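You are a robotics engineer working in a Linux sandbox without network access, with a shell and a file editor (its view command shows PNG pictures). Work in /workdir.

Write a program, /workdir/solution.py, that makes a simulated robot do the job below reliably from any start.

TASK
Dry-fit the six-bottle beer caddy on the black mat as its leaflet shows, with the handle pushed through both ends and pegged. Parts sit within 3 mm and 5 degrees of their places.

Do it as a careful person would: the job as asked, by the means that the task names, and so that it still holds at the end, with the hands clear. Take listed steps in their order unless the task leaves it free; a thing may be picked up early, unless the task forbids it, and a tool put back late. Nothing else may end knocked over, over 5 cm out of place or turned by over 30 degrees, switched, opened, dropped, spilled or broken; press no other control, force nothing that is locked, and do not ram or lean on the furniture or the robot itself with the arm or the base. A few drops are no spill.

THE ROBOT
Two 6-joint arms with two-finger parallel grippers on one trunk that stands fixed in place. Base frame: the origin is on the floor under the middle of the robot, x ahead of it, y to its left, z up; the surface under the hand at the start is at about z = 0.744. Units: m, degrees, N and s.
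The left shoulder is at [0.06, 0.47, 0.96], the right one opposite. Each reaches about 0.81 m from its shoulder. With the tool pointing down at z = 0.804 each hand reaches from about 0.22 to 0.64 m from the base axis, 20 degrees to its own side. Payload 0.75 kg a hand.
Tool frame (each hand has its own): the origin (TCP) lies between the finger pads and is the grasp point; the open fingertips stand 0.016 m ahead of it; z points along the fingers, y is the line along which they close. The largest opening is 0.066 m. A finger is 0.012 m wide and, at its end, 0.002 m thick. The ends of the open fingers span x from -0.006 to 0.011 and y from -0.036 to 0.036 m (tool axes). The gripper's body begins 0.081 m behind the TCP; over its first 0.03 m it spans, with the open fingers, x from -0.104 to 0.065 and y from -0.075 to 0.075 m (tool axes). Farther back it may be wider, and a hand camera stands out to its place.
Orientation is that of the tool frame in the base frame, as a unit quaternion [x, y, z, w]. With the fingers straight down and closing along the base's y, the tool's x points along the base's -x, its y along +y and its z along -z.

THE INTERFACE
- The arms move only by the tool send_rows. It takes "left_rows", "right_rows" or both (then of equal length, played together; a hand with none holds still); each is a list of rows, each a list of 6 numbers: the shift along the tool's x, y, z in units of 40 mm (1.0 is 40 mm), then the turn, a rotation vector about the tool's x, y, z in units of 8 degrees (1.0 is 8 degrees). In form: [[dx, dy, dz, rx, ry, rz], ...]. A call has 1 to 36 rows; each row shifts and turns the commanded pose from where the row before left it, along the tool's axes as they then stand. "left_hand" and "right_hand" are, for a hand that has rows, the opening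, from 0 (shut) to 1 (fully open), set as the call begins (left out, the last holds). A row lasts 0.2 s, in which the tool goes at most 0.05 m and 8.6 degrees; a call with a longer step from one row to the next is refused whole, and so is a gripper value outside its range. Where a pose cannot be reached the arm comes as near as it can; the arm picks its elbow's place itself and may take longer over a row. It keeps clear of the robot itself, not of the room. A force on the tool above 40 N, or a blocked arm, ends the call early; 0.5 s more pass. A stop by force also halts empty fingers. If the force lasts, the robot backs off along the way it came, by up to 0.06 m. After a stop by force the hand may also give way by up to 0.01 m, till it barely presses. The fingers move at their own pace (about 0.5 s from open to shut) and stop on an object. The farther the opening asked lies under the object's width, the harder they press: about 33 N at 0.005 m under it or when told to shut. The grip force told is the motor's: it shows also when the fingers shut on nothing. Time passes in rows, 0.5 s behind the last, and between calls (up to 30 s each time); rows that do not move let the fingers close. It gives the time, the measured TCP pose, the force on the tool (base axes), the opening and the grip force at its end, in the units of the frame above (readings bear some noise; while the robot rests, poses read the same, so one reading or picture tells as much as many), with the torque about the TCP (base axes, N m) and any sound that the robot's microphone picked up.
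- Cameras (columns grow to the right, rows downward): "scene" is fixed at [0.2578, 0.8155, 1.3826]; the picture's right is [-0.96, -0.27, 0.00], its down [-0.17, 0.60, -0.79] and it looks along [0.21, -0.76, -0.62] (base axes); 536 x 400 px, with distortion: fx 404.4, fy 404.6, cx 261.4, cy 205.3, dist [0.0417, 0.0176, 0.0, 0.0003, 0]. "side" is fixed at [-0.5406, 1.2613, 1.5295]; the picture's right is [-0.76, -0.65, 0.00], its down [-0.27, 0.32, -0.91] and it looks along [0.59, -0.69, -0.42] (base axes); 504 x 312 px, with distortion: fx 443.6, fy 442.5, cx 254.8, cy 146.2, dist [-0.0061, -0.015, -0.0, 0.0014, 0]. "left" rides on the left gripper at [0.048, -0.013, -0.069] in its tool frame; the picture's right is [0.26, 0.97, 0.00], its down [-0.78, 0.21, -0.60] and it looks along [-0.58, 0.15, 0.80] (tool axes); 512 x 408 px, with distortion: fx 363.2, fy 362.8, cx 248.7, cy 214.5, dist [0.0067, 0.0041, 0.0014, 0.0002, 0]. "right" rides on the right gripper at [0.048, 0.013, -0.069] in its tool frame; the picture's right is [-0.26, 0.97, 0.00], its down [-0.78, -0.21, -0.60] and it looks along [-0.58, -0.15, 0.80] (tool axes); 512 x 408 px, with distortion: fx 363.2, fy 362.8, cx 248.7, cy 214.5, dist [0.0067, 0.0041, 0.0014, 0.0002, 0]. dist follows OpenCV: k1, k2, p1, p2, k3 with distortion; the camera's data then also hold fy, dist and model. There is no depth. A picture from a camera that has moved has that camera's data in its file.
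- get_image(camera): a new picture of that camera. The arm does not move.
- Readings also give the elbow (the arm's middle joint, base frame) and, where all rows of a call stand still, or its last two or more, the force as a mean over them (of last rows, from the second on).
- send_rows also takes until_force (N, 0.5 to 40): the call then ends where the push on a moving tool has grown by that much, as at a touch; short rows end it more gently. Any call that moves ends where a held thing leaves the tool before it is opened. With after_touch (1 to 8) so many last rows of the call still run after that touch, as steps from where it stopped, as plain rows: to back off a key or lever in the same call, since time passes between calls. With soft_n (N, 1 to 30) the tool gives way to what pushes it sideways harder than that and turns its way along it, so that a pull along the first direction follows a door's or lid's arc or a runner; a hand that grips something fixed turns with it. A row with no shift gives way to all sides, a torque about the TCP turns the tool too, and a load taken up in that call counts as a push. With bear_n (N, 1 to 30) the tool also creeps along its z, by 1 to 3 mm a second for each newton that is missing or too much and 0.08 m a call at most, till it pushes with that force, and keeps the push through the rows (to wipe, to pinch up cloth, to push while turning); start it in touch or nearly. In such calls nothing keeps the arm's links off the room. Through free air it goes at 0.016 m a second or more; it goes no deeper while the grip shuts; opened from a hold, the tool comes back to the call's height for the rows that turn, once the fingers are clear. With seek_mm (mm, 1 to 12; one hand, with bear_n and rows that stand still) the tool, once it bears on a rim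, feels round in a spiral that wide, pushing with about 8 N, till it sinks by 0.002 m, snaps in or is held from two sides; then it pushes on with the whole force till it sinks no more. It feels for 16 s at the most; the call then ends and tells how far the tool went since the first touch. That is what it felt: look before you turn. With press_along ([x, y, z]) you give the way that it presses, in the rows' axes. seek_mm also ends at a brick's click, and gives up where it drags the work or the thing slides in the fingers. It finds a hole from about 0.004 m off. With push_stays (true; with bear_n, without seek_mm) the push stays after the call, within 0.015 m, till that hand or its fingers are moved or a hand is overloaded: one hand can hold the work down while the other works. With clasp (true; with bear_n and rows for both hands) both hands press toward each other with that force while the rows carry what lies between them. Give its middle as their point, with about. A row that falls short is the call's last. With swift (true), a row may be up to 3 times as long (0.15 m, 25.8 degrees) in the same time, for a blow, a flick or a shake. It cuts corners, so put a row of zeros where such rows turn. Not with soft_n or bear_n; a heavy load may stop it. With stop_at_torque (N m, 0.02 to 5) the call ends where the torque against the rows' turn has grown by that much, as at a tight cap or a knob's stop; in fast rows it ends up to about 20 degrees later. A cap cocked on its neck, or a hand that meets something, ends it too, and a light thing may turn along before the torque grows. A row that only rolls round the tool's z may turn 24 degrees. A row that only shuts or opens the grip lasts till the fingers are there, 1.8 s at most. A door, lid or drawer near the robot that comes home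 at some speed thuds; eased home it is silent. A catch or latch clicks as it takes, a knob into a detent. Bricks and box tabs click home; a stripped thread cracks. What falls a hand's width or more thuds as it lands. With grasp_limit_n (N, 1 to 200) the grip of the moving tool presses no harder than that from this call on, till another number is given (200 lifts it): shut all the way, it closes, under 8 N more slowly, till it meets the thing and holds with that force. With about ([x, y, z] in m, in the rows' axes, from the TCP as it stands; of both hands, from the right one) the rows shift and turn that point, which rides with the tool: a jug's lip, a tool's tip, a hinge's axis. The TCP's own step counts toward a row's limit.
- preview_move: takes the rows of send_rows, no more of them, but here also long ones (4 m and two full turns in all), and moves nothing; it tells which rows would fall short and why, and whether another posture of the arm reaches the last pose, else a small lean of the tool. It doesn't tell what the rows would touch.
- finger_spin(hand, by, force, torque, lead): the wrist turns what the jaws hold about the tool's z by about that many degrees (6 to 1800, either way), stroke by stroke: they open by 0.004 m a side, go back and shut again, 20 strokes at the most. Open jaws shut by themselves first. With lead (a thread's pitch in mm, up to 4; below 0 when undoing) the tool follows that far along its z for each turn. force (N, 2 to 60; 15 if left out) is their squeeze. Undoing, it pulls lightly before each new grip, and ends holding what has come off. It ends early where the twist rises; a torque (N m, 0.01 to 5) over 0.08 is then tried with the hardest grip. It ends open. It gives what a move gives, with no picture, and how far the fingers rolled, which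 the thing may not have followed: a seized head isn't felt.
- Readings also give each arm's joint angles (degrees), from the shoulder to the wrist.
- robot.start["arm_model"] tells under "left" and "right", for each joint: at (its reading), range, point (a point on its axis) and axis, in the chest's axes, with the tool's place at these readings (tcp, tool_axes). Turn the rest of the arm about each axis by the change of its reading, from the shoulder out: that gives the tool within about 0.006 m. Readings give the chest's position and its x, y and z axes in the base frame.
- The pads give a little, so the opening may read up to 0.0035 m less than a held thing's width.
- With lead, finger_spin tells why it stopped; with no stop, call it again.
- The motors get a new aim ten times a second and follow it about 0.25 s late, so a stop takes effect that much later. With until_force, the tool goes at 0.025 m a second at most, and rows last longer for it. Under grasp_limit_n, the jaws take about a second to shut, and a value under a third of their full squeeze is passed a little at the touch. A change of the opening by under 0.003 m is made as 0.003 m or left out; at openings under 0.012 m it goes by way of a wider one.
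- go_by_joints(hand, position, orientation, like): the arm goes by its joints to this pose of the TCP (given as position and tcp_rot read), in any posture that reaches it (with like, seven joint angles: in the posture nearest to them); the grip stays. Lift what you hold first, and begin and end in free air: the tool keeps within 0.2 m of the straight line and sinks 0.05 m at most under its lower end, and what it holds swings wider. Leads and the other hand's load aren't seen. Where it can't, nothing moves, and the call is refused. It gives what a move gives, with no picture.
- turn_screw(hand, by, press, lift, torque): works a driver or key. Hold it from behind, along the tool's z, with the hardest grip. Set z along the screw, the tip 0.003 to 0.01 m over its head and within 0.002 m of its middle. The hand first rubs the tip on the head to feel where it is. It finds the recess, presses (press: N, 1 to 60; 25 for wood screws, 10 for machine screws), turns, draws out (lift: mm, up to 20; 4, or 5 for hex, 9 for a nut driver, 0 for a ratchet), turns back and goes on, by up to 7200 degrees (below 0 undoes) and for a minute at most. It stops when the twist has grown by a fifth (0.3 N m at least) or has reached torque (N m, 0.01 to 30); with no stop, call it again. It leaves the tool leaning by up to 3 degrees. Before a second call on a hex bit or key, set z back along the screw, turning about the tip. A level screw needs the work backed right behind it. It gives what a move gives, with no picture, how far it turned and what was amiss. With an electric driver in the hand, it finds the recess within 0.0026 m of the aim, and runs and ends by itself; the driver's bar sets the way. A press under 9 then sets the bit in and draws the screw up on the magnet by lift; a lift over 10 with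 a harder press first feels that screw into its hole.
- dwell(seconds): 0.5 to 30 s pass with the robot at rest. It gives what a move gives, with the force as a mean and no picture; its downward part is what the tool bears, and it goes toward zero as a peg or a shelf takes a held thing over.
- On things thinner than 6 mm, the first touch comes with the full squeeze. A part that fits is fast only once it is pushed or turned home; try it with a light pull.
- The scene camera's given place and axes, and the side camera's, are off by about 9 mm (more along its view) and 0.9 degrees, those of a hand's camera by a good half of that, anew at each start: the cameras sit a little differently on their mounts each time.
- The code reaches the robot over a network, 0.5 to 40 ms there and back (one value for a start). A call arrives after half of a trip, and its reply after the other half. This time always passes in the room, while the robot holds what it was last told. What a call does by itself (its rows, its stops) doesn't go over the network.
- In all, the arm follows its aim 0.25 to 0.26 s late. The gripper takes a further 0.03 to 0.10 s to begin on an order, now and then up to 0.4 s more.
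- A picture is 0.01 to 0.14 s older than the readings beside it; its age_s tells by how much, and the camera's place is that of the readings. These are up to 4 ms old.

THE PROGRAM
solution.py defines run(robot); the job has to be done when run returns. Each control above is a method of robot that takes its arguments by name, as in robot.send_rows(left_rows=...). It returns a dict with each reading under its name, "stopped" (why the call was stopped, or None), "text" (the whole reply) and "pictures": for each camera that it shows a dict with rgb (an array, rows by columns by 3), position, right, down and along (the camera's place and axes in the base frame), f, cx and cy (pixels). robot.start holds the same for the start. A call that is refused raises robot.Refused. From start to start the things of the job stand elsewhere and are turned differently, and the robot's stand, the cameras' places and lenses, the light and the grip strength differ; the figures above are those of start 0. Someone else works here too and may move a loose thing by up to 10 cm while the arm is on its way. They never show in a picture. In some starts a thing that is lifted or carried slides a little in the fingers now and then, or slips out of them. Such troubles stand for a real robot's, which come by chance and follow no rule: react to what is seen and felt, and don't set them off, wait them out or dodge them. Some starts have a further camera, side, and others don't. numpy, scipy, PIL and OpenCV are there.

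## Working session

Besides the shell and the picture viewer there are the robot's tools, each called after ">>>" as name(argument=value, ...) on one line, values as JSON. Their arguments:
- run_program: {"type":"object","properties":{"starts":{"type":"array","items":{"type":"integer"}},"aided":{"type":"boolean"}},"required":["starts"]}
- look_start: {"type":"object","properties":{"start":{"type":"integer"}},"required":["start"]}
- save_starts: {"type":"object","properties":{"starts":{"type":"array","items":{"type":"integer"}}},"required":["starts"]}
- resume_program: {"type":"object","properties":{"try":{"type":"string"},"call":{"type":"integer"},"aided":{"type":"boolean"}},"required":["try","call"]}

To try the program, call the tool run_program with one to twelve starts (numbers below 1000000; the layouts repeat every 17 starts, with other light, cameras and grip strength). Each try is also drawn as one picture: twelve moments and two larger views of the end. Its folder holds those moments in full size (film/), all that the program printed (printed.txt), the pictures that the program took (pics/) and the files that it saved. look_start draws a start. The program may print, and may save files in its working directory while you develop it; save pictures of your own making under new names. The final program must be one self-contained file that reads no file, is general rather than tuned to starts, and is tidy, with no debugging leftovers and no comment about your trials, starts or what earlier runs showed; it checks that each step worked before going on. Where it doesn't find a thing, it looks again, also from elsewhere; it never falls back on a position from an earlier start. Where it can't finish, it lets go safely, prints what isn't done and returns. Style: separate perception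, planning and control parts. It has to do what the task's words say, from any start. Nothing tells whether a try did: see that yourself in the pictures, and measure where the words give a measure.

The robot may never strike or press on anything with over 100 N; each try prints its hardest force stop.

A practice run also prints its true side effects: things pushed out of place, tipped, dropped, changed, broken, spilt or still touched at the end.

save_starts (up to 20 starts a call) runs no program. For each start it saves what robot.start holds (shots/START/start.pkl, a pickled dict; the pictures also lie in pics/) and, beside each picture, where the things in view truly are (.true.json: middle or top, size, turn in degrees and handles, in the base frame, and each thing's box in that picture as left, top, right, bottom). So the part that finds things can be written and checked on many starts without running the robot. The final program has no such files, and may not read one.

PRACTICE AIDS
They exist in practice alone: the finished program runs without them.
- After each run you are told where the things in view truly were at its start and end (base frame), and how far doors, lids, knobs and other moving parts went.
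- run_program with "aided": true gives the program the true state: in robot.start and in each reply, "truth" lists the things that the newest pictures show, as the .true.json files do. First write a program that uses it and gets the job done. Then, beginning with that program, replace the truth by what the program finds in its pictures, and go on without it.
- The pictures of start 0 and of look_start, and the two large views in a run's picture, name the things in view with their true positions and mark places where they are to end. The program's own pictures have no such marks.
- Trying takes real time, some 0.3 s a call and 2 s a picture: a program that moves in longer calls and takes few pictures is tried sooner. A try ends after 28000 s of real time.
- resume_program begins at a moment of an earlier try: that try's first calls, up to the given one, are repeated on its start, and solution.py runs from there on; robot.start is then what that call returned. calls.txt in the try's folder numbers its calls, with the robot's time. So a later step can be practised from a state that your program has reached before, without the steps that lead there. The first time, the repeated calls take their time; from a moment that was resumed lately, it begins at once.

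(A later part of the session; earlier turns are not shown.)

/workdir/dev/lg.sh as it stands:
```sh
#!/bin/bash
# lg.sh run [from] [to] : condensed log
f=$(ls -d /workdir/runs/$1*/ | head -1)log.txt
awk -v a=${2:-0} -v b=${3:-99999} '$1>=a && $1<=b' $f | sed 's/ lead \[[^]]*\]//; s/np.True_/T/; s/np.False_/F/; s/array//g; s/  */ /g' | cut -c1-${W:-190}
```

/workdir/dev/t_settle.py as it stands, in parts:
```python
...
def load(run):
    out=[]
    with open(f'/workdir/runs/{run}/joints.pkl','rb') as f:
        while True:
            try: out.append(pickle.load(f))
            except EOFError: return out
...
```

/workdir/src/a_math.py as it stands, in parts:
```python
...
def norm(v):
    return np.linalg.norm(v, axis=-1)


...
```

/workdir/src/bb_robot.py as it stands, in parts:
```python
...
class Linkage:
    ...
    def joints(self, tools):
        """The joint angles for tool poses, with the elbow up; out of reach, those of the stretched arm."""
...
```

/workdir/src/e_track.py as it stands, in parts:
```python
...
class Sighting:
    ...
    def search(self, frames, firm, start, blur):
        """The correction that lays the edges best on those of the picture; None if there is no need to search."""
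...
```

```bash
cd /workdir && W=250 dev/lg.sh 035_start112 369 410 | cut -c1-250; cat src/bb_robot.py
```

```text
 369 439 look -> left floor0 158/0.62 end_panel0 305/0.49 end_panel1 1113/0.50 short_divider0 107/0.58 red_slat0 578/0.56 pale_slat0 174/0.34
 369 439 fit -> (([ 0.6, -0.2, 0. , 0.3, 0.1, 0.2]), 'floor', ([-0.2, -0.6, 0.5, 0.2, 0. , -3.5]))
 369 439 adopt -> ('red_slat0', T, ([ 0.6, -0.2, 0. , 0.3, 0.1, 0.2]))
 369 439 CHECKPOINT 10 red slat 369
 369 440 plan -> [('left', 0.0)]
 369 440 take red_slat1 left c[0. 0. 7.] tilt 22 head 179 q[ 29. 45. 78. 10. 77. -156.] cost 0.0
 370 443 travel -> 3 corners q[ 28. 43. 64. 10. 92. -155.] left err [ 2.1 -1.8 2.2] 0.8 F [14. -6. -0.] w 66.0
 371 444 look -> left red_slat1 682/0.77 top_rail0 537/0.61 top_rail1 335/0.62 handle0 117/0.84
 372 445 glide -> left err [ 0. 1. -0.3] 0.4 F [ 3. -1. 4.] w 40.0
 373 446 look -> left red_slat1 951/0.63 top_rail0 146/0.62
 374 447 glide -> left err [-1. 1.4 -0.3] 0.3 F [ 3. -1. 4.] w 40.0
 374 447 settle [ 0.9 1.4 -0.7 0.1 0.3 0.1]
 374 447 settle -> [ 0.9 1.4 -0.7 0.1 0.3 0.1]
 375 447 take -> [-1.5 0. 1. -0. -0.2 0. ]
 376 448 glide -> left err [-1.5 0.7 -0.3] 0.3 F [ 0. -0. -8.] w 11.0
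 376 448 plan -> [('left', 3.1)]
 376 448 fit red_slat1 fitting 0.0 left c[-2. -0. 7.] tilt 23 head -93 q[ 43. 58. 43. 19. 66. -57.] cost 3.1
 377 449 TEXT ['left hand out of reach, approached as far as the arm can: row 13 (row 13: the arm is stretched; short by 0.012 m and 2.0 degrees)'] None
 377 449 travel -> 4 corners q[ 43. 53. 33. 19. 78. -53.] left err [-57.5 110.6 190.2] 42.8 F [-6. 3. -2.] w 11.0
 377 449 line_up 
 377 450 best -> right promise 2.57
 380 455 travel -> 5 corners q[ 79. 50. 53. -64. 95. -28.] right err [ 0.6 3.6 -6.4] 0.3 F [-1. -3. 0.] w 65.9
 381 457 look -> right floor0 848/0.50 end_panel0 88/0.50 end_panel1 1006/0.53 long_divider0 598/0.51 short_divider0 352/0.61 short_divider1 322/0.45 red_slat0 568/0.55 pale_slat0 183/0.55 pale_slat1 908/0.70 top_rail0 961/0.57 top_rail1 383/0.57 | i
 381 457 best -> right promise 2.16
 382 459 travel -> 2 corners q[ 84. 56. 38. -69. 87. -142.] right err [ 0.2 -0.9 -0.3] 0.4 F [ -2. -22. 1.] w 65.9
 383 460 look -> right floor0 833/0.56 end_panel0 903/0.57 end_panel1 446/0.66 long_divider0 544/0.55 short_divider0 319/0.43 short_divider1 332/0.51 red_slat0 528/0.54 pale_slat0 169/0.61 pale_slat1 747/0.69 top_rail0 784/0.53 top_rail1 725/0.60 han
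 383 461 best -> right promise 0.91
 385 466 travel -> 4 corners q[ 35. 16. 129. 137. 57. 0.] right err [ 0.6 2.4 -0.5] 0.2 F [ 8. 4. -6.] w 65.9
 386 467 look -> right floor0 490/0.55 end_panel0 586/0.59 end_panel1 915/0.54 long_divider0 498/0.60 short_divider0 392/0.63 short_divider1 405/0.58 pale_slat0 78/0.40 pale_slat1 671/0.64 pale_slat2 569/0.55 pale_slat3 368/0.61 top_rail0 708/0.60 to
 386 468 best -> right promise 1.06
 387 470 travel -> 2 corners q[ 35. 19. 131. 131. 36. -134.] right err [ 0.9 0.7 -1.7] 0.1 F [1. 0. 3.] w 65.9
 388 471 look -> right floor0 496/0.45 end_panel0 1245/0.53 end_panel1 1197/0.55 long_divider0 223/0.36 short_divider0 264/0.50 short_divider1 350/0.41 red_slat1 197/0.59 pale_slat1 782/0.56 pale_slat2 462/0.47 pale_slat3 311/0.34 top_rail0 521/0.58 
 389 472 look -> right floor0 496/0.47 end_panel0 1244/0.51 end_panel1 1197/0.52 long_divider0 222/0.39 short_divider0 264/0.51 short_divider1 350/0.41 red_slat1 197/0.63 pale_slat1 782/0.56 pale_slat2 462/0.46 pale_slat3 311/0.36 top_rail0 521/0.62 
 390 473 look -> left end_panel0 469/0.62 red_slat1 766/0.49 | inhand [-6.2 -0.1 4.3 0.1 -1.5 0.1]
 390 473 line_up TROUBLE the red slat or the caddy is not seen where it should be
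 390 473 back_out 
 391 474 TEXT ['left hand out of reach, approached as far as the arm can: row 1 (row 1: the arm is stretched; short by 0.036 m and 7.0 degrees)'] None
 392 475 glide -> left err [-60.1 94.3 142. ] 35.4 F [ 22. -15. 8.] w 11.0
 392 475 fit TROUBLE the red slat or the caddy is not seen where it should be
 392 475 recover 
 393 476 look -> left end_panel0 688/0.59 red_slat1 765/0.40 pale_slat1 117/0.61 top_rail0 121/0.54 handle0 74/0.86 | inhand [-6.3 -0.1 4.4 0.1 -1.5 0.1]
 393 477 plan -> [('left', 3.0)]
 393 477 fit red_slat1 fitting 0.0 left c[ 7. -0. 5.] tilt 24 head -93 q[ 43. 58. 43. 20. 65. -58.] cost 3.0
 394 478 TEXT ['left hand out of reach, approached as far as the arm can: row 3 (row 3: joint 5 at its end (1 is at the shoulder); short by 0.037 m and 7.0 degrees)'] None
 394 478 travel -> 2 corners q[ 43. 54. 33. 20. 78. -54.] left err [-60.7 139. 191.8] 48.3 F [10. -5. -1.] w 11.0
 394 478 line_up 
 394 479 best -> right promise 0.99
 395 481 look -> right floor0 500/0.51 end_panel0 1207/0.56 end_panel1 1194/0.52 long_divider0 226/0.37 short_divider0 262/0.47 short_divider1 348/0.40 red_slat1 135/0.50 pale_slat1 776/0.57 pale_slat2 471/0.45 pale_slat3 321/0.30 top_rail0 593/0.55 
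 396 482 look -> right floor0 501/0.58 end_panel0 1207/0.54 end_panel1 1194/0.52 long_divider0 226/0.36 short_divider0 262/0.50 short_divider1 348/0.43 red_slat1 135/0.43 pale_slat1 776/0.58 pale_slat2 471/0.49 pale_slat3 321/0.33 top_rail0 593/0.60 
 397 483 look -> left end_panel0 397/0.60 red_slat1 766/0.70 top_rail0 148/0.58 top_rail1 145/0.44 | inhand [-1.7 -0. 2. 0. -0.4 0. ]
 397 484 best -> right promise 2.61
 399 486 travel -> 2 corners q[ 54. 23. 121. 163. 40. -53.] right err [ 1.7 1.6 -1. ] 0.3 F [-4. -8. 4.] w 65.9
 400 487 look -> right floor0 623/0.50 end_panel1 1013/0.53 long_divider0 533/0.47 short_divider0 404/0.56 short_divider1 371/0.47 red_slat0 456/0.53 pale_slat0 115/0.41 pale_slat1 662/0.67 pale_slat2 241/0.53 pale_slat3 81/0.64 top_rail0 616/0.52 to
 400 488 best -> right promise 2.48
 402 492 travel -> 3 corners q[ 81. 45. 79. -104. 75. -115.] right err [-0.3 -1. 1.3] 0.6 F [ -1. -12. 5.] w 65.9
 403 493 look -> right floor0 365/0.52 end_panel0 948/0.68 end_panel1 1076/0.47 long_divider0 541/0.45 short_divider0 318/0.48 short_divider1 317/0.54 red_slat0 520/0.54 pale_slat0 162/0.54! pale_slat1 597/0.67 | inhand [-1.7 -0. 2.1 0. -0.4 0. ]
 403 494 best -> right promise 1.45
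 404 497 travel -> 3 corners q[ 26. 21. 99. 39. 33. -104.] right err [-0.4 0.9 -1.1] 0.3 F [-2. -1. 4.] w 65.9
 405 498 look -> right end_panel0 1678/0.53 end_panel1 651/0.52 red_slat0 95/0.42 pale_slat1 223/0.52 pale_slat2 351/0.51 pale_slat3 200/0.51 top_rail0 300/0.54 | inhand [-1.7 -0. 2. 0. -0.4 0. ]
 405 498 line_up TROUBLE the red slat or the caddy is not seen where it should be
 405 498 back_out 
 406 499 TEXT ['left hand out of reach, approached as far as the arm can: row 1 (row 1: joint 5 at its end (1 is at the shoulder); short by 0.039 m and 8.0 degrees)'] None
 407 500 glide -> left err [-67.4 100.3 148.8] 38.1 F [ 23. -16. 9.] w 11.0
 407 500 fit TROUBLE the red slat or the caddy is not seen where it should be
 407 500 recover 
 408 501 look -> left end_panel0 625/0.60 red_slat1 766/0.77 pale_slat1 117/0.63 top_rail0 185/0.45 handle0 65/0.83 | inhand [-0.8 -0.2 0.7 -0.4 -0. 0.1]
 408 501 plan -> [('left', 2.8)]
 408 501 fit red_slat1 fitting 0.0 left c[ 1. -0. 7.] tilt 23 head -92 q[ 43. 57. 45. 19. 65. -57.] cost 2.8
 409 502 TEXT ['left hand out of reach, approached as far as the arm can: row 2 (row 2: joint 5 at its end (1 is at the shoulder); short by 0.009 m and 2.0 degrees)'] None
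 409 502 travel -> 2 corners q[ 43. 53. 34. 18. 77. -53.] left err [-65.3 144.6 199.7] 50.6 F [-1. 1. -3.] w 11.0
 409 502 line_up 
 409 502 best -> right promise 0.96
 410 504 travel -> 3 corners q[ 42. 7. 112. 26. 25. -35.] right err [ 1.7 -0.6 2.5] 0.1 F [10. 9. -2.] w 65.9


# ---------------------------------------------------------------- the robot

FULL_OPEN, EMPTY = 66 * MM, 1.2 * MM
FULL_SQUEEZE = 200
PAD = np.array([3.5, 0, 11]) * MM  # the middle of the patch with which the fingers hold, in the tool's axes
FINGER_ROOTS = {side: Boxes.spanning((-30, 28, *sorted([side * 4, side * 27]), -72, -36)) for side in (1, -1)}


def finger_shape(side):
    """One finger, with the inner edge of its tip at y = 0."""
    def flanks(z):
        return -1.3 - 0.38 * (16 - z), 8.55 + 0.185 * (16 - z)

    def faces(x, z):
        return side * 0.1085 * (16 - z), side * (1.15 + 0.438 * (16 - z) + 0.18 * (x - 3.2))

    def section(x0, x1, z):
        return [(x, faces(x, z)[k], z) for x, k in ((x0, 0), (x1, 0), (x1, 1), (x0, 1))]

    apex, root = -1.6, -36
    (a0, b0), (a1, b1), (a2, b2) = flanks(16), flanks(apex), flanks(root)
    levels = [16, 11, 5, -3, -17, root]
    slices = [(*flanks(z0), *sorted([faces(0, z1)[0], faces(flanks(z0)[1], z0)[1]]), z0, z1)
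              for z1, z0 in zip(levels, levels[1:])]
    shape = Shape([Taper(section(a0, b0, 16), section(a1, b1, apex)),
                   Taper(section(a1, 2, apex), section(a2, a2 + 2 - a1, root)),
                   Taper(section(2, b1, apex), section(b2 + 2 - b1, b2, root))],
                  boxes=Boxes.join([Boxes.spanning(*slices), FINGER_ROOTS[side]]))
    z = shape.edges[:, :2, 2]
    outer = (np.ptp(z, axis=1) > MM) | (z[:, 0] > 0.01)
    shape.edges, shape.soft = shape.edges[outer], shape.soft[outer]
    return shape


FINGERS = {side: finger_shape(side) for side in (1, -1)}


class Linkage:
    """The geometry of one arm. Joint angles are six numbers, or rows of them."""

    UPPER, FOREARM, HAND = np.array([0.0595, 0, 0.3]), 0.3, 0.1997
    LIMITS = np.array([[-110, 110], [-95, 68], [20, 165], [-168, 168], [14, 121], [-168, 168]]) * DEG
    LINKS = [Boxes.spanning((-30, 30, -50, 50, -30, 310), (0, 85, -55, 55, 270, 330)),
             Boxes.spanning((-30, 30, -50, 50, -25, 90), (-30, 30, -32, 32, 90, 200), (-30, 30, -42, 42, 200, 320)),
             Boxes.spanning((-30, 55, -36, 36, -20, 45))]

    def __init__(self, name):
        side = 1 if name == "left" else -1
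        self.shoulder = np.array([0.06, 0.47 * side, 0.96])
        self.signs = np.array([-side, 1, 1, -side, 1, -side], float)
        self.palm = Boxes.spanning((-30, 30, -75, 75, -102, -72), (-27, 27, -36, 36, -160, -102),
                                   (25, 66, *sorted([-side * 1, -side * 25]), -95, -67),
                                   (-105, -57, -23, 23, -137, -81), (-60, -25, -20, 20, -150, -100))

    def frames(self, q):
        """The poses of the upper arm, the forearm, the wrist and the tool."""
        q = np.moveaxis(q * self.signs, -1, 0)
        upper = rz(q[0]) @ ry(q[1])
        elbow = self.shoulder + upper @ self.UPPER
        fore = upper @ ry(q[2])
        middle = elbow + fore[..., 2] * self.FOREARM
        wrist = fore @ rz(q[3]) @ ry(q[4])
        return (frame(upper, self.shoulder), frame(fore, elbow), frame(wrist, middle),
                frame(wrist @ rz(q[5]), middle + wrist[..., 2] * self.HAND))

    def tool(self, q):
        return self.frames(q)[3]

    def screws(self, q):
        """What a turn of each joint does to the tool: columns of shift and turn about the base's origin."""
        upper, fore, wrist, _ = self.frames(q)
        axes = np.array([EZ, upper[:3, 1], fore[:3, 1], fore[:3, 2], wrist[:3, 1], wrist[:3, 2]]) * self.signs[:, None]
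        points = np.array([link[:3, 3] for link in (upper, upper, fore, wrist, wrist, wrist)])
        return np.vstack([np.cross(points, axes).T, axes.T])

    def loads(self, q):
        """The torques that the arm's weight puts on its joints."""
        upper, fore, wrist, tool = self.frames(q)
        masses = [(2, 0.79, apply(upper, [0.02, 0, 0.2])), (3, 0.73, apply(fore, [0, 0, 0.185])),
                  (5, 0.12, apply(wrist, [0, 0, 0.045])), (6, 0.84, apply(tool, [-0.012, 0, -0.105]))]
        screws = self.screws(q)
        return sum(-9.81 * mass * (np.arange(6) < borne) * (np.r_[EZ, np.cross(point, EZ)] @ screws)
                   for borne, mass, point in masses)

    def joints(self, tools):
        """The joint angles for tool poses, with the elbow up; out of reach, those of the stretched arm."""
        wrist = tools[..., :3, 3] - tools[..., :3, 2] * self.HAND - self.shoulder
        upper, kink = norm(self.UPPER), np.arctan2(self.UPPER[0], self.UPPER[2])
        bend = np.arccos(np.clip((norm(wrist) ** 2 - upper ** 2 - self.FOREARM ** 2) / (2 * upper * self.FOREARM), -1, 1))
        swing = np.arctan2(wrist[..., 1], wrist[..., 0])
        lean = (np.arctan2(norm(wrist[..., :2]), wrist[..., 2])
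                - np.arctan2(self.FOREARM * np.sin(bend), upper + self.FOREARM * np.cos(bend)))
        rest = np.swapaxes(rz(swing) @ ry(lean + bend), -1, -2) @ tools[..., :3, :3]
        return np.stack([swing, lean - kink, bend + kink, np.arctan2(rest[..., 1, 2], rest[..., 0, 2]),
                         np.arccos(np.clip(rest[..., 2, 2], -1, 1)),
                         np.arctan2(rest[..., 2, 1], -rest[..., 2, 0])], -1) * self.signs

    def leeway(self, q):
        """How far the joints are from the nearest of their limits; negative beyond."""
        return np.minimum(q - self.LIMITS[:, 0], self.LIMITS[:, 1] - q).min(-1)

    def hand(self, opening):
        """The gripper's boxes, in the tool's axes."""
        return Boxes.join([self.palm.grown(2 * MM), *[FINGERS[side].boxes.at(shift(y=side * opening / 2)) for side in FINGERS]])

    def closing(self, width, spare):
        """The gripper's boxes both before and after it shuts on something."""
        return Boxes.join([self.hand(width + spare), self.hand(width)])

    def links(self, q):
        return Boxes.join([boxes.at(pose) for boxes, pose in zip(self.LINKS, self.frames(q))])


TRUNK = Boxes.spanning((-300, 188, -620, 620, 700, 836), (-260, -140, -60, 60, 836, 1700), (-200, 40, -110, 110, 1450, 1700),
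                       (-30, 150, 380, 560, 836, 915), (-30, 150, -560, -380, 836, 915))
```

```bash
cd /workdir && python3 - <<'E'
import pickle,numpy as np
np.set_printoptions(precision=1,suppress=True,linewidth=200)
f=open('runs/035_start112/joints.pkl','rb')
while True:
    try: r=pickle.load(f)
    except EOFError: break
    if 376<=r[0]<=394 and r[1]=='left':
        print('call',r[0],'read',np.degrees(r[3]),'t',r[6]);print(np.degrees(r[2]))
E
grep -n "^ *37[5-9]\|^ *39[0-4]" runs/035_start112/calls.txt | cut -c1-200
```

```text
call 376 read [  27.5   42.6   77.8   13.7   83.1 -157. ] t 645.4
[[  27.5   42.5   77.2   14.    81.2 -157. ]
 [  27.5   41.7   77.1   13.8   82.2 -156.8]
 [  27.5   40.8   76.9   13.7   83.2 -156.6]
 [  27.5   40.8   76.9   13.7   83.2 -156.6]]
call 377 read [ 32.3  44.3  14.7  36.4 121.3 -88.3] t 648.7
[[  26.8   42.8   73.5   13.7   85.8 -156.6]
 [  26.1   43.3   69.3   14.1   88.7 -156.6]
 [  25.2   43.9   63.8   14.1   92.6 -156.5]
 [  24.1   44.7   57.7   14.2   96.9 -156.4]
 [  22.9   45.5   50.5   14.3  101.9 -156.3]
 [  21.4   46.6   41.6   14.3  108.1 -156.1]
 [  21.4   46.6   41.6   14.3  108.1 -156.1]
 [  23.2   44.3   38.3   17.7  109.9 -145.7]
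 [  25.    43.5   34.9   21.3  111.7 -134.8]
 [  26.7   42.8   31.5   24.9  113.5 -124. ]
 [  28.5   42.    27.8   28.7  115.5 -112.3]
 [  30.5   41.1   24.    32.7  117.6  -99.9]
 [  32.5   40.2   20.1   36.8  119.7  -87.3]
 [  32.5   40.2   20.1   36.8  119.7  -87.3]
 [  34.    43.8   22.8   34.   112.5  -81.6]
 [  35.5   45.9   25.1   31.5  105.5  -75.6]
 [  36.9   47.8   27.2   29.    98.9  -70.1]
 [  38.1   49.4   28.9   27.    93.5  -65.6]
 [  39.    50.6   30.2   25.5   89.3  -62.1]
 [  39.8   51.6   31.3   24.2   85.9  -59.2]
 [  40.4   52.5   32.3   23.1   83.   -56.8]
 [  41.    53.2   33.1   22.2   80.6  -54.7]
 [  41.    53.2   33.1   22.2   80.6  -54.7]]
call 392 read [ 34.9  36.   40.2  31.5 104.6 -88.6] t 688.6
[[ 32.8  41.   19.5  35.4 118.4 -88.7]
 [ 33.   39.9  22.5  34.8 116.3 -88.7]
 [ 33.1  39.2  24.7  34.3 114.4 -88.2]
 [ 33.3  38.7  26.6  33.8 112.7 -87.9]
 [ 33.5  38.4  28.2  33.4 111.2 -87.4]
 [ 33.7  38.1  29.6  33.1 109.6 -86.9]
 [ 33.9  38.   30.9  32.8 108.2 -86.4]
 [ 34.1  37.9  32.   32.4 106.8 -85.8]
 [ 34.3  37.8  33.   32.1 105.5 -85.1]
 [ 34.5  37.8  33.9  31.9 104.2 -84.4]
 [ 34.8  39.5  34.7  31.6 102.9 -83.7]
 [ 35.   39.6  35.5  31.3 101.6 -83. ]
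 [ 35.2  39.7  36.1  31.1 100.4 -82.2]
 [ 35.4  39.9  36.7  30.8  99.3 -81.4]
 [ 35.6  40.1  37.3  30.5  98.1 -80.5]
 [ 35.8  40.3  37.8  30.3  97.  -79.7]
 [ 36.   40.6  38.2  30.   95.9 -78.8]
 [ 36.3  40.9  38.6  29.8  94.8 -77.9]
 [ 36.5  41.2  38.9  29.5  93.7 -77. ]
 [ 36.7  41.6  39.2  29.3  92.7 -76.1]
 [ 36.9  41.9  39.4  29.   91.7 -75.2]
 [ 37.2  42.3  39.5  28.7  90.8 -74.2]
 [ 37.4  42.8  39.6  28.5  89.8 -73.2]
 [ 37.6  43.2  39.7  28.2  88.9 -72.2]
 [ 37.9  43.7  39.7  27.9  88.  -71.2]
 [ 38.1  44.2  39.7  27.6  87.1 -70.1]
 [ 38.3  44.8  39.   27.3  86.3 -69.1]
 [ 38.5  45.3  38.8  27.   85.5 -68. ]
 [ 38.8  45.9  38.6  26.7  84.7 -66.9]
 [ 39.   46.5  38.4  26.4  83.9 -65.7]
 [ 39.3  47.2  38.   26.1  83.2 -64.6]
 [ 39.5  47.9  37.6  25.8  82.6 -63.4]
 [ 39.7  48.6  37.2  25.4  81.9 -62.3]
 [ 40.   49.3  36.7  25.1  81.3 -61.1]
 [ 40.2  50.1  36.1  24.7  80.7 -59.8]
 [ 40.4  50.9  35.4  24.3  80.2 -58.6]
 [ 40.7  51.8  34.6  24.   79.8 -57.3]
 [ 40.9  52.7  33.8  23.6  79.4 -56. ]
 [ 41.1  53.7  32.8  23.1  79.  -54.7]
 [ 41.1  53.7  32.8  23.1  79.  -54.7]]
call 394 read [ 30.6  44.   15.1  36.8 126.1 -94.2] t 691.3
[[ 36.4  39.8  37.6  29.7  99.2 -81.2]
 [ 37.6  43.7  35.9  27.9  94.  -74.1]
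 [ 38.7  47.   34.5  26.3  89.6 -68.2]
 [ 39.5  49.5  33.5  25.2  86.4 -63.7]
 [ 40.1  51.4  32.7  24.3  83.8 -60.2]
 [ 40.6  53.   32.   23.5  81.7 -57.3]
 [ 41.   54.4  31.4  22.9  79.9 -54.8]
 [ 41.   54.4  31.4  22.9  79.9 -54.8]]
375:375 644.1 s send_rows
376:376 645.4 s send_rows
377:377 648.7 s send_rows
378:378 650.4 s go_by_joints
379:379 658.1 s send_rows
390:390 685.1 s get_image
391:391 686.3 s send_rows
392:392 688.6 s send_rows
393:393 688.6 s get_image
394:394 691.3 s send_rows
```

```bash
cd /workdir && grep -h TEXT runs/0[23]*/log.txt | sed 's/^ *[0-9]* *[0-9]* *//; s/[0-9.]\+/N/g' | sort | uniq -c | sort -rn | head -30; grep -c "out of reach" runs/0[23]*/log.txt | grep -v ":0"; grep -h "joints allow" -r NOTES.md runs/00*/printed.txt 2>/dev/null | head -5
```

```text
    273 TEXT ['stops so far: N, the hardest at N N'] None
     12 TEXT ['left hand out of reach, approached as far as the arm can: row N (row N: joint N at its end (N is at the shoulder); short by N m and N degrees)'] None
     11 TEXT ['stopped in row N (right hand): the arm was blocked (hand on the other arm); the commanded pose is now the measured one'] stopped in row N (right hand): the arm was blocked (hand on the other arm); the commanded pose is now the measured one
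      6 TEXT ['left hand out of reach, approached as far as the arm can: row N (row N: the arm is stretched; short by N m and N degrees)'] None
      5 TEXT ['stopped in row N (left hand): the held thing left the tool; the commanded pose is now the measured one'] stopped in row N (left hand): the held thing left the tool; the commanded pose is now the measured one
      4 TEXT ['right hand out of reach, approached as far as the arm can: row N (row N: joint N at its end (N is at the shoulder); short by N m and N degrees)'] None
      4 TEXT ['heard: thud'] None
      2 TEXT ['stops so far: N, the hardest at N N', 'stopped in row N (left hand): the force on the tool passed its limit at N N (the readings are from after the stop); the commanded pose is now the measured one'] stopped in row N (left hand): the force on the tool passed its limit at N N (the readings are from after the stop); the commanded pose is now the measured one
      2 TEXT ['stopped in row N (right hand): the held thing left the tool; the commanded pose is now the measured one'] stopped in row N (right hand): the held thing left the tool; the commanded pose is now the measured one
      2 TEXT ['stopped in row N (right hand): the force on the tool passed its limit at N N (the readings are from after the stop); the commanded pose is now the measured one'] stopped in row N (right hand): the force on the tool passed its limit at N N (the readings are from after the stop); the commanded pose is now the measured one
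      1 TEXT ['the left wrist leant on something, up to N N'] None
      1 TEXT ['the left wrist leant on something, up to N N', 'stopped in row N (left hand): the arm was blocked (hand on something outside); the commanded pose is now the measured one'] stopped in row N (left hand): the arm was blocked (hand on something outside); the commanded pose is now the measured one
      1 TEXT ['stopped in row N (left hand): the force on the tool passed its limit at N N (the readings are from after the stop) (hand on the other arm); the commanded pose is now the measured one'] stopped in row N (left hand): the force on the tool passed its limit at N N (the readings are from after the stop) (hand on the other arm); the commanded pose is now the measured one
      1 TEXT ['left hand out of reach, approached as far as the arm can: row N (row N: joint N at its end (N is at the shoulder); short by N m and N degrees)', 'the left wrist leant on something, up to N N'] None
      1 TEXT ['heard: thud', 'stops so far: N, the hardest at N N'] None
runs/022_start35/log.txt:7
runs/035_start112/log.txt:16
```

```bash
cd /workdir && python3 - <<'E'
import re,glob,numpy as np
E=[]
for f in sorted(glob.glob('runs/03[35]*/log.txt')):
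    for l in open(f):
        m=re.search(r'travel -> .*q\[(.*?)\] (\w+) err \[(.*?)\] ([\d.]+)',l)
        if m:
            e=np.linalg.norm([float(x) for x in m[3].split()]);E.append((e,float(m[4]),f[5:17],l.split()[0],m[1]))
E.sort(reverse=True)
print(len(E))
for e in E[:30]: print('%.1f'%e[0],*e[1:])
E
```

```text
1319
560.8 92.6 035_start112 473  28.  30.  92.  20.  56. -73.
427.1 51.5 035_start112 471   41.   35.   55.   82.   47. -111.
394.9 46.5 035_start112 470   46.   22.   80.  100.   53. -108.
365.1 64.5 035_start112 457  43.  52.  35.  18.  77. -54.
306.9 61.1 035_start112 444  43.  53.  34.  18.  78. -54.
279.7 54.2 035_start112 428  43.  52.  35.  18.  77. -54.
255.1 50.6 035_start112 409  43.  53.  34.  18.  77. -53.
244.5 48.3 035_start112 394  43.  54.  33.  20.  78. -54.
227.4 42.8 035_start112 377  43.  53.  33.  19.  78. -53.
200.1 31.0 035_start112 469   26.   14.   79.   78.   63. -102.
18.0 1.3 033_start108 498  17.  58.  42.  56.  68. -87.
13.7 1.3 033_start106 519  17.  56.  42.  53.  67. -83.
11.6 1.6 033_start107 421  16.  60.  39.  56.  69. -85.
9.4 0.8 033_start108 19  34.  52.  52. -34.  67. 136.
9.1 0.8 033_start106 486  16.  58.  41.  56.  68. -87.
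7.9 0.5 035_start112 498  41. -17. 107.  53.  54.  10.
7.6 0.7 033_start106 715  -0.  27.  74.  41.  80. -97.
7.5 0.4 035_start118 702  34.  28.  99. -48.  52. -77.
7.4 0.3 035_start112 380  79.  50.  53. -64.  95. -28.
7.0 0.8 035_start112 285   14.   55.   55.   80.   68. -105.
6.8 0.6 033_start103 410  29.  38.  56.  40.  49. 117.
6.6 0.7 035_start112 656  16.  57.  42.  57.  68. -87.
6.6 1.3 033_start103 48   41.    2.  150. -129.   55.  -22.
6.5 1.1 033_start110 272  80.  -3. 110. -45.  53.  39.
6.5 1.0 035_start114 200  22.  44.  54.  61.  58. 145.
6.5 1.4 033_start105 456  72.  -4.  63. -34.  83.  92.
6.5 0.8 033_start103 415  53.  54.  37. -26.  68.  88.
6.2 0.6 033_start103 234  1. 56. 38.  7. 84. 91.
6.2 0.6 033_start110 32  47.  36.  90. -48.  36.  80.
6.0 0.8 033_start106 685  66.  51.  43. -82.  47. -18.
```

```bash
cd /workdir && grep -l "hand on the other arm\|leant on" runs/0[23]*/log.txt; python3 - <<'E'
import pickle,numpy as np,glob
np.set_printoptions(precision=1,suppress=True,linewidth=200)
for p in sorted(glob.glob('runs/03[35]*/joints.pkl')):
    f=open(p,'rb');A=[];low=[]
    while True:
        try: r=pickle.load(f)
        except EOFError: break
        q=np.degrees(r[2]);A.append(q)
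        if q[:,2].min()<30: low.append((r[0],int(q[:,2].min()),int(q[-1,2])))
    A=np.vstack(A);print(p[5:17],A.min(0),A.max(0),low[:14])
s=pickle.load(open(sorted(glob.glob('shots/*/start.pkl'))[0],'rb'))
for j in s['arm_model']['left']['joints'] if isinstance(s['arm_model']['left'],dict) and 'joints' in s['arm_model']['left'] else [s['arm_model']['left']]: print(j)
E
```

```text
runs/022_start35/log.txt
runs/030_start113/log.txt
033_start103 [  -6.5  -23.4   18.4 -162.9   24.5 -152. ] [101.3  67.3 149.6 145.3 121.5 167.8] [(137, 19, 53), (252, 21, 51), (410, 20, 55), (423, 18, 43), (526, 26, 33), (528, 19, 43)]
033_start105 [   0.7  -22.7   17.1 -167.1   23.2 -168.4] [ 77.   63.  149.  163.  119.5 158.2] [(310, 17, 39), (332, 27, 96), (369, 24, 39), (371, 20, 96), (390, 19, 109), (408, 29, 45), (429, 17, 31), (433, 29, 29), (435, 29, 29), (436, 29, 29), (437, 29, 29), (439, 29, 29), (441, 23, 40), (663, 18, 111)]
033_start106 [  -9.2  -23.5   19.2 -141.7   24.3 -161.4] [100.8  62.6 149.7 152.7 121.  163.6] [(116, 20, 70), (276, 19, 50), (347, 20, 47), (374, 23, 30), (391, 21, 108), (486, 19, 41), (561, 25, 98), (570, 20, 39), (718, 26, 45)]
033_start107 [  -9.3  -23.5   18.7 -141.3   19.3 -162.8] [ 88.6  65.9 149.9 118.5 122.6 157.7] [(17, 23, 23), (33, 26, 89), (297, 20, 48), (329, 27, 33), (351, 19, 108), (394, 18, 36), (421, 20, 39), (465, 24, 39), (509, 26, 49), (528, 28, 107), (571, 21, 107)]
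033_start108 [ -18.6  -23.8   18.6 -165.6   19.1 -169.9] [ 99.5  63.  150.2 158.  121.3 149. ] [(114, 18, 62), (151, 19, 67), (299, 20, 46), (328, 24, 39), (371, 20, 52), (452, 26, 26), (476, 20, 51), (498, 27, 42), (506, 28, 28), (647, 20, 96), (666, 24, 24), (670, 27, 62)]
033_start110 [ -12.3  -24.    19.7 -155.7   19.5 -166. ] [ 83.9  63.3 151.1 139.  122.3 153.3] [(152, 22, 71), (350, 20, 35), (353, 20, 69), (407, 29, 33), (448, 19, 52), (500, 19, 43), (511, 22, 28), (530, 29, 56), (553, 20, 85)]
035_start112 [ -23.2  -22.6   15.1 -150.1   15.8 -168.6] [ 90.1  66.4 150.6 159.6 126.5 162.2] [(285, 19, 54), (299, 29, 76), (306, 19, 32), (345, 26, 54), (377, 20, 33), (392, 19, 32), (407, 20, 31), (426, 23, 33), (442, 29, 33), (471, 15, 54), (473, 15, 91), (477, 22, 92), (568, 24, 39), (665, 22, 34)]
035_start114 [ -24.8  -23.5   18.4 -141.1   22.5 -165.8] [ 80.   60.7 149.8 141.6 116.9 160.5] [(326, 28, 39), (358, 18, 50), (381, 25, 41), (399, 26, 119), (457, 28, 43), (474, 26, 27), (484, 22, 31), (496, 28, 90), (675, 24, 24)]
035_start116 [ -19.1  -22.7   18.6 -159.6   18.2 -169.8] [ 86.3  65.7 145.9 162.3 106.8 150.5] [(505, 18, 83), (533, 25, 42), (998, 25, 25), (1003, 21, 54)]
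035_start117 [ -25.1  -23.9   19.3 -154.7   19.  -165.4] [ 96.4  61.7 151.  160.4 118.1 162.5] [(96, 21, 74), (278, 21, 55), (307, 19, 38), (368, 24, 39), (384, 21, 100), (480, 21, 45)]
035_start118 [ -13.7  -30.4   20.9 -159.9   20.5 -165.1] [ 90.9  63.3 151.  150.  108.3 162.9] [(236, 28, 55), (443, 23, 40), (481, 20, 49), (521, 29, 43), (574, 25, 28), (605, 20, 58), (636, 29, 29)]
035_start119 [ -10.3  -24.4   19.8 -160.4   15.9 -169. ] [ 96.2  59.2 151.  150.4 121.3 163.1] [(190, 22, 60), (316, 19, 75), (335, 19, 36), (390, 20, 37), (409, 23, 119), (446, 23, 34), (470, 20, 43), (655, 29, 81), (659, 22, 62), (682, 19, 40), (737, 25, 43)]
{'at': [50.12, 6.52, 0.0, 77.56, -0.05, 96.74, 49.92], 'range': [[-175.0, 175.0], [-104.0, 70.0], [0.0, 0.0], [2.0, 178.0], [-175.0, 175.0], [-105.0, 126.0], [-175.0, 175.0]], 'point': [[0.06, 0.47, -0.048], [0.06, 0.47, 0.0], [0.06, 0.47, 0.0], [0.1198, 0.3985, 0.2913], [0.2473, 0.2458, 0.312], [0.3111, 0.1695, 0.3223], [0.3102, 0.1707, 0.2175]], 'axis': [[0.0, 0.0, -1.0], [0.7674, 0.6412, 0.0], [0.0, 0.0, 0.0], [0.7674, 0.6412, 0.0], [-0.6378, 0.7633, -0.1033], [0.7673, 0.6413, 0.0009], [0.0084, -0.0114, 0.9999]], 'slides': [False, False, False, False, False, False, False], 'tcp': [0.3095, 0.1718, 0.1226], 'tool_axes': [[-1.0, 0.0025, 0.0076], [0.0026, 0.9999, 0.0114], [-0.0076, 0.0114, -0.9999]]}
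```

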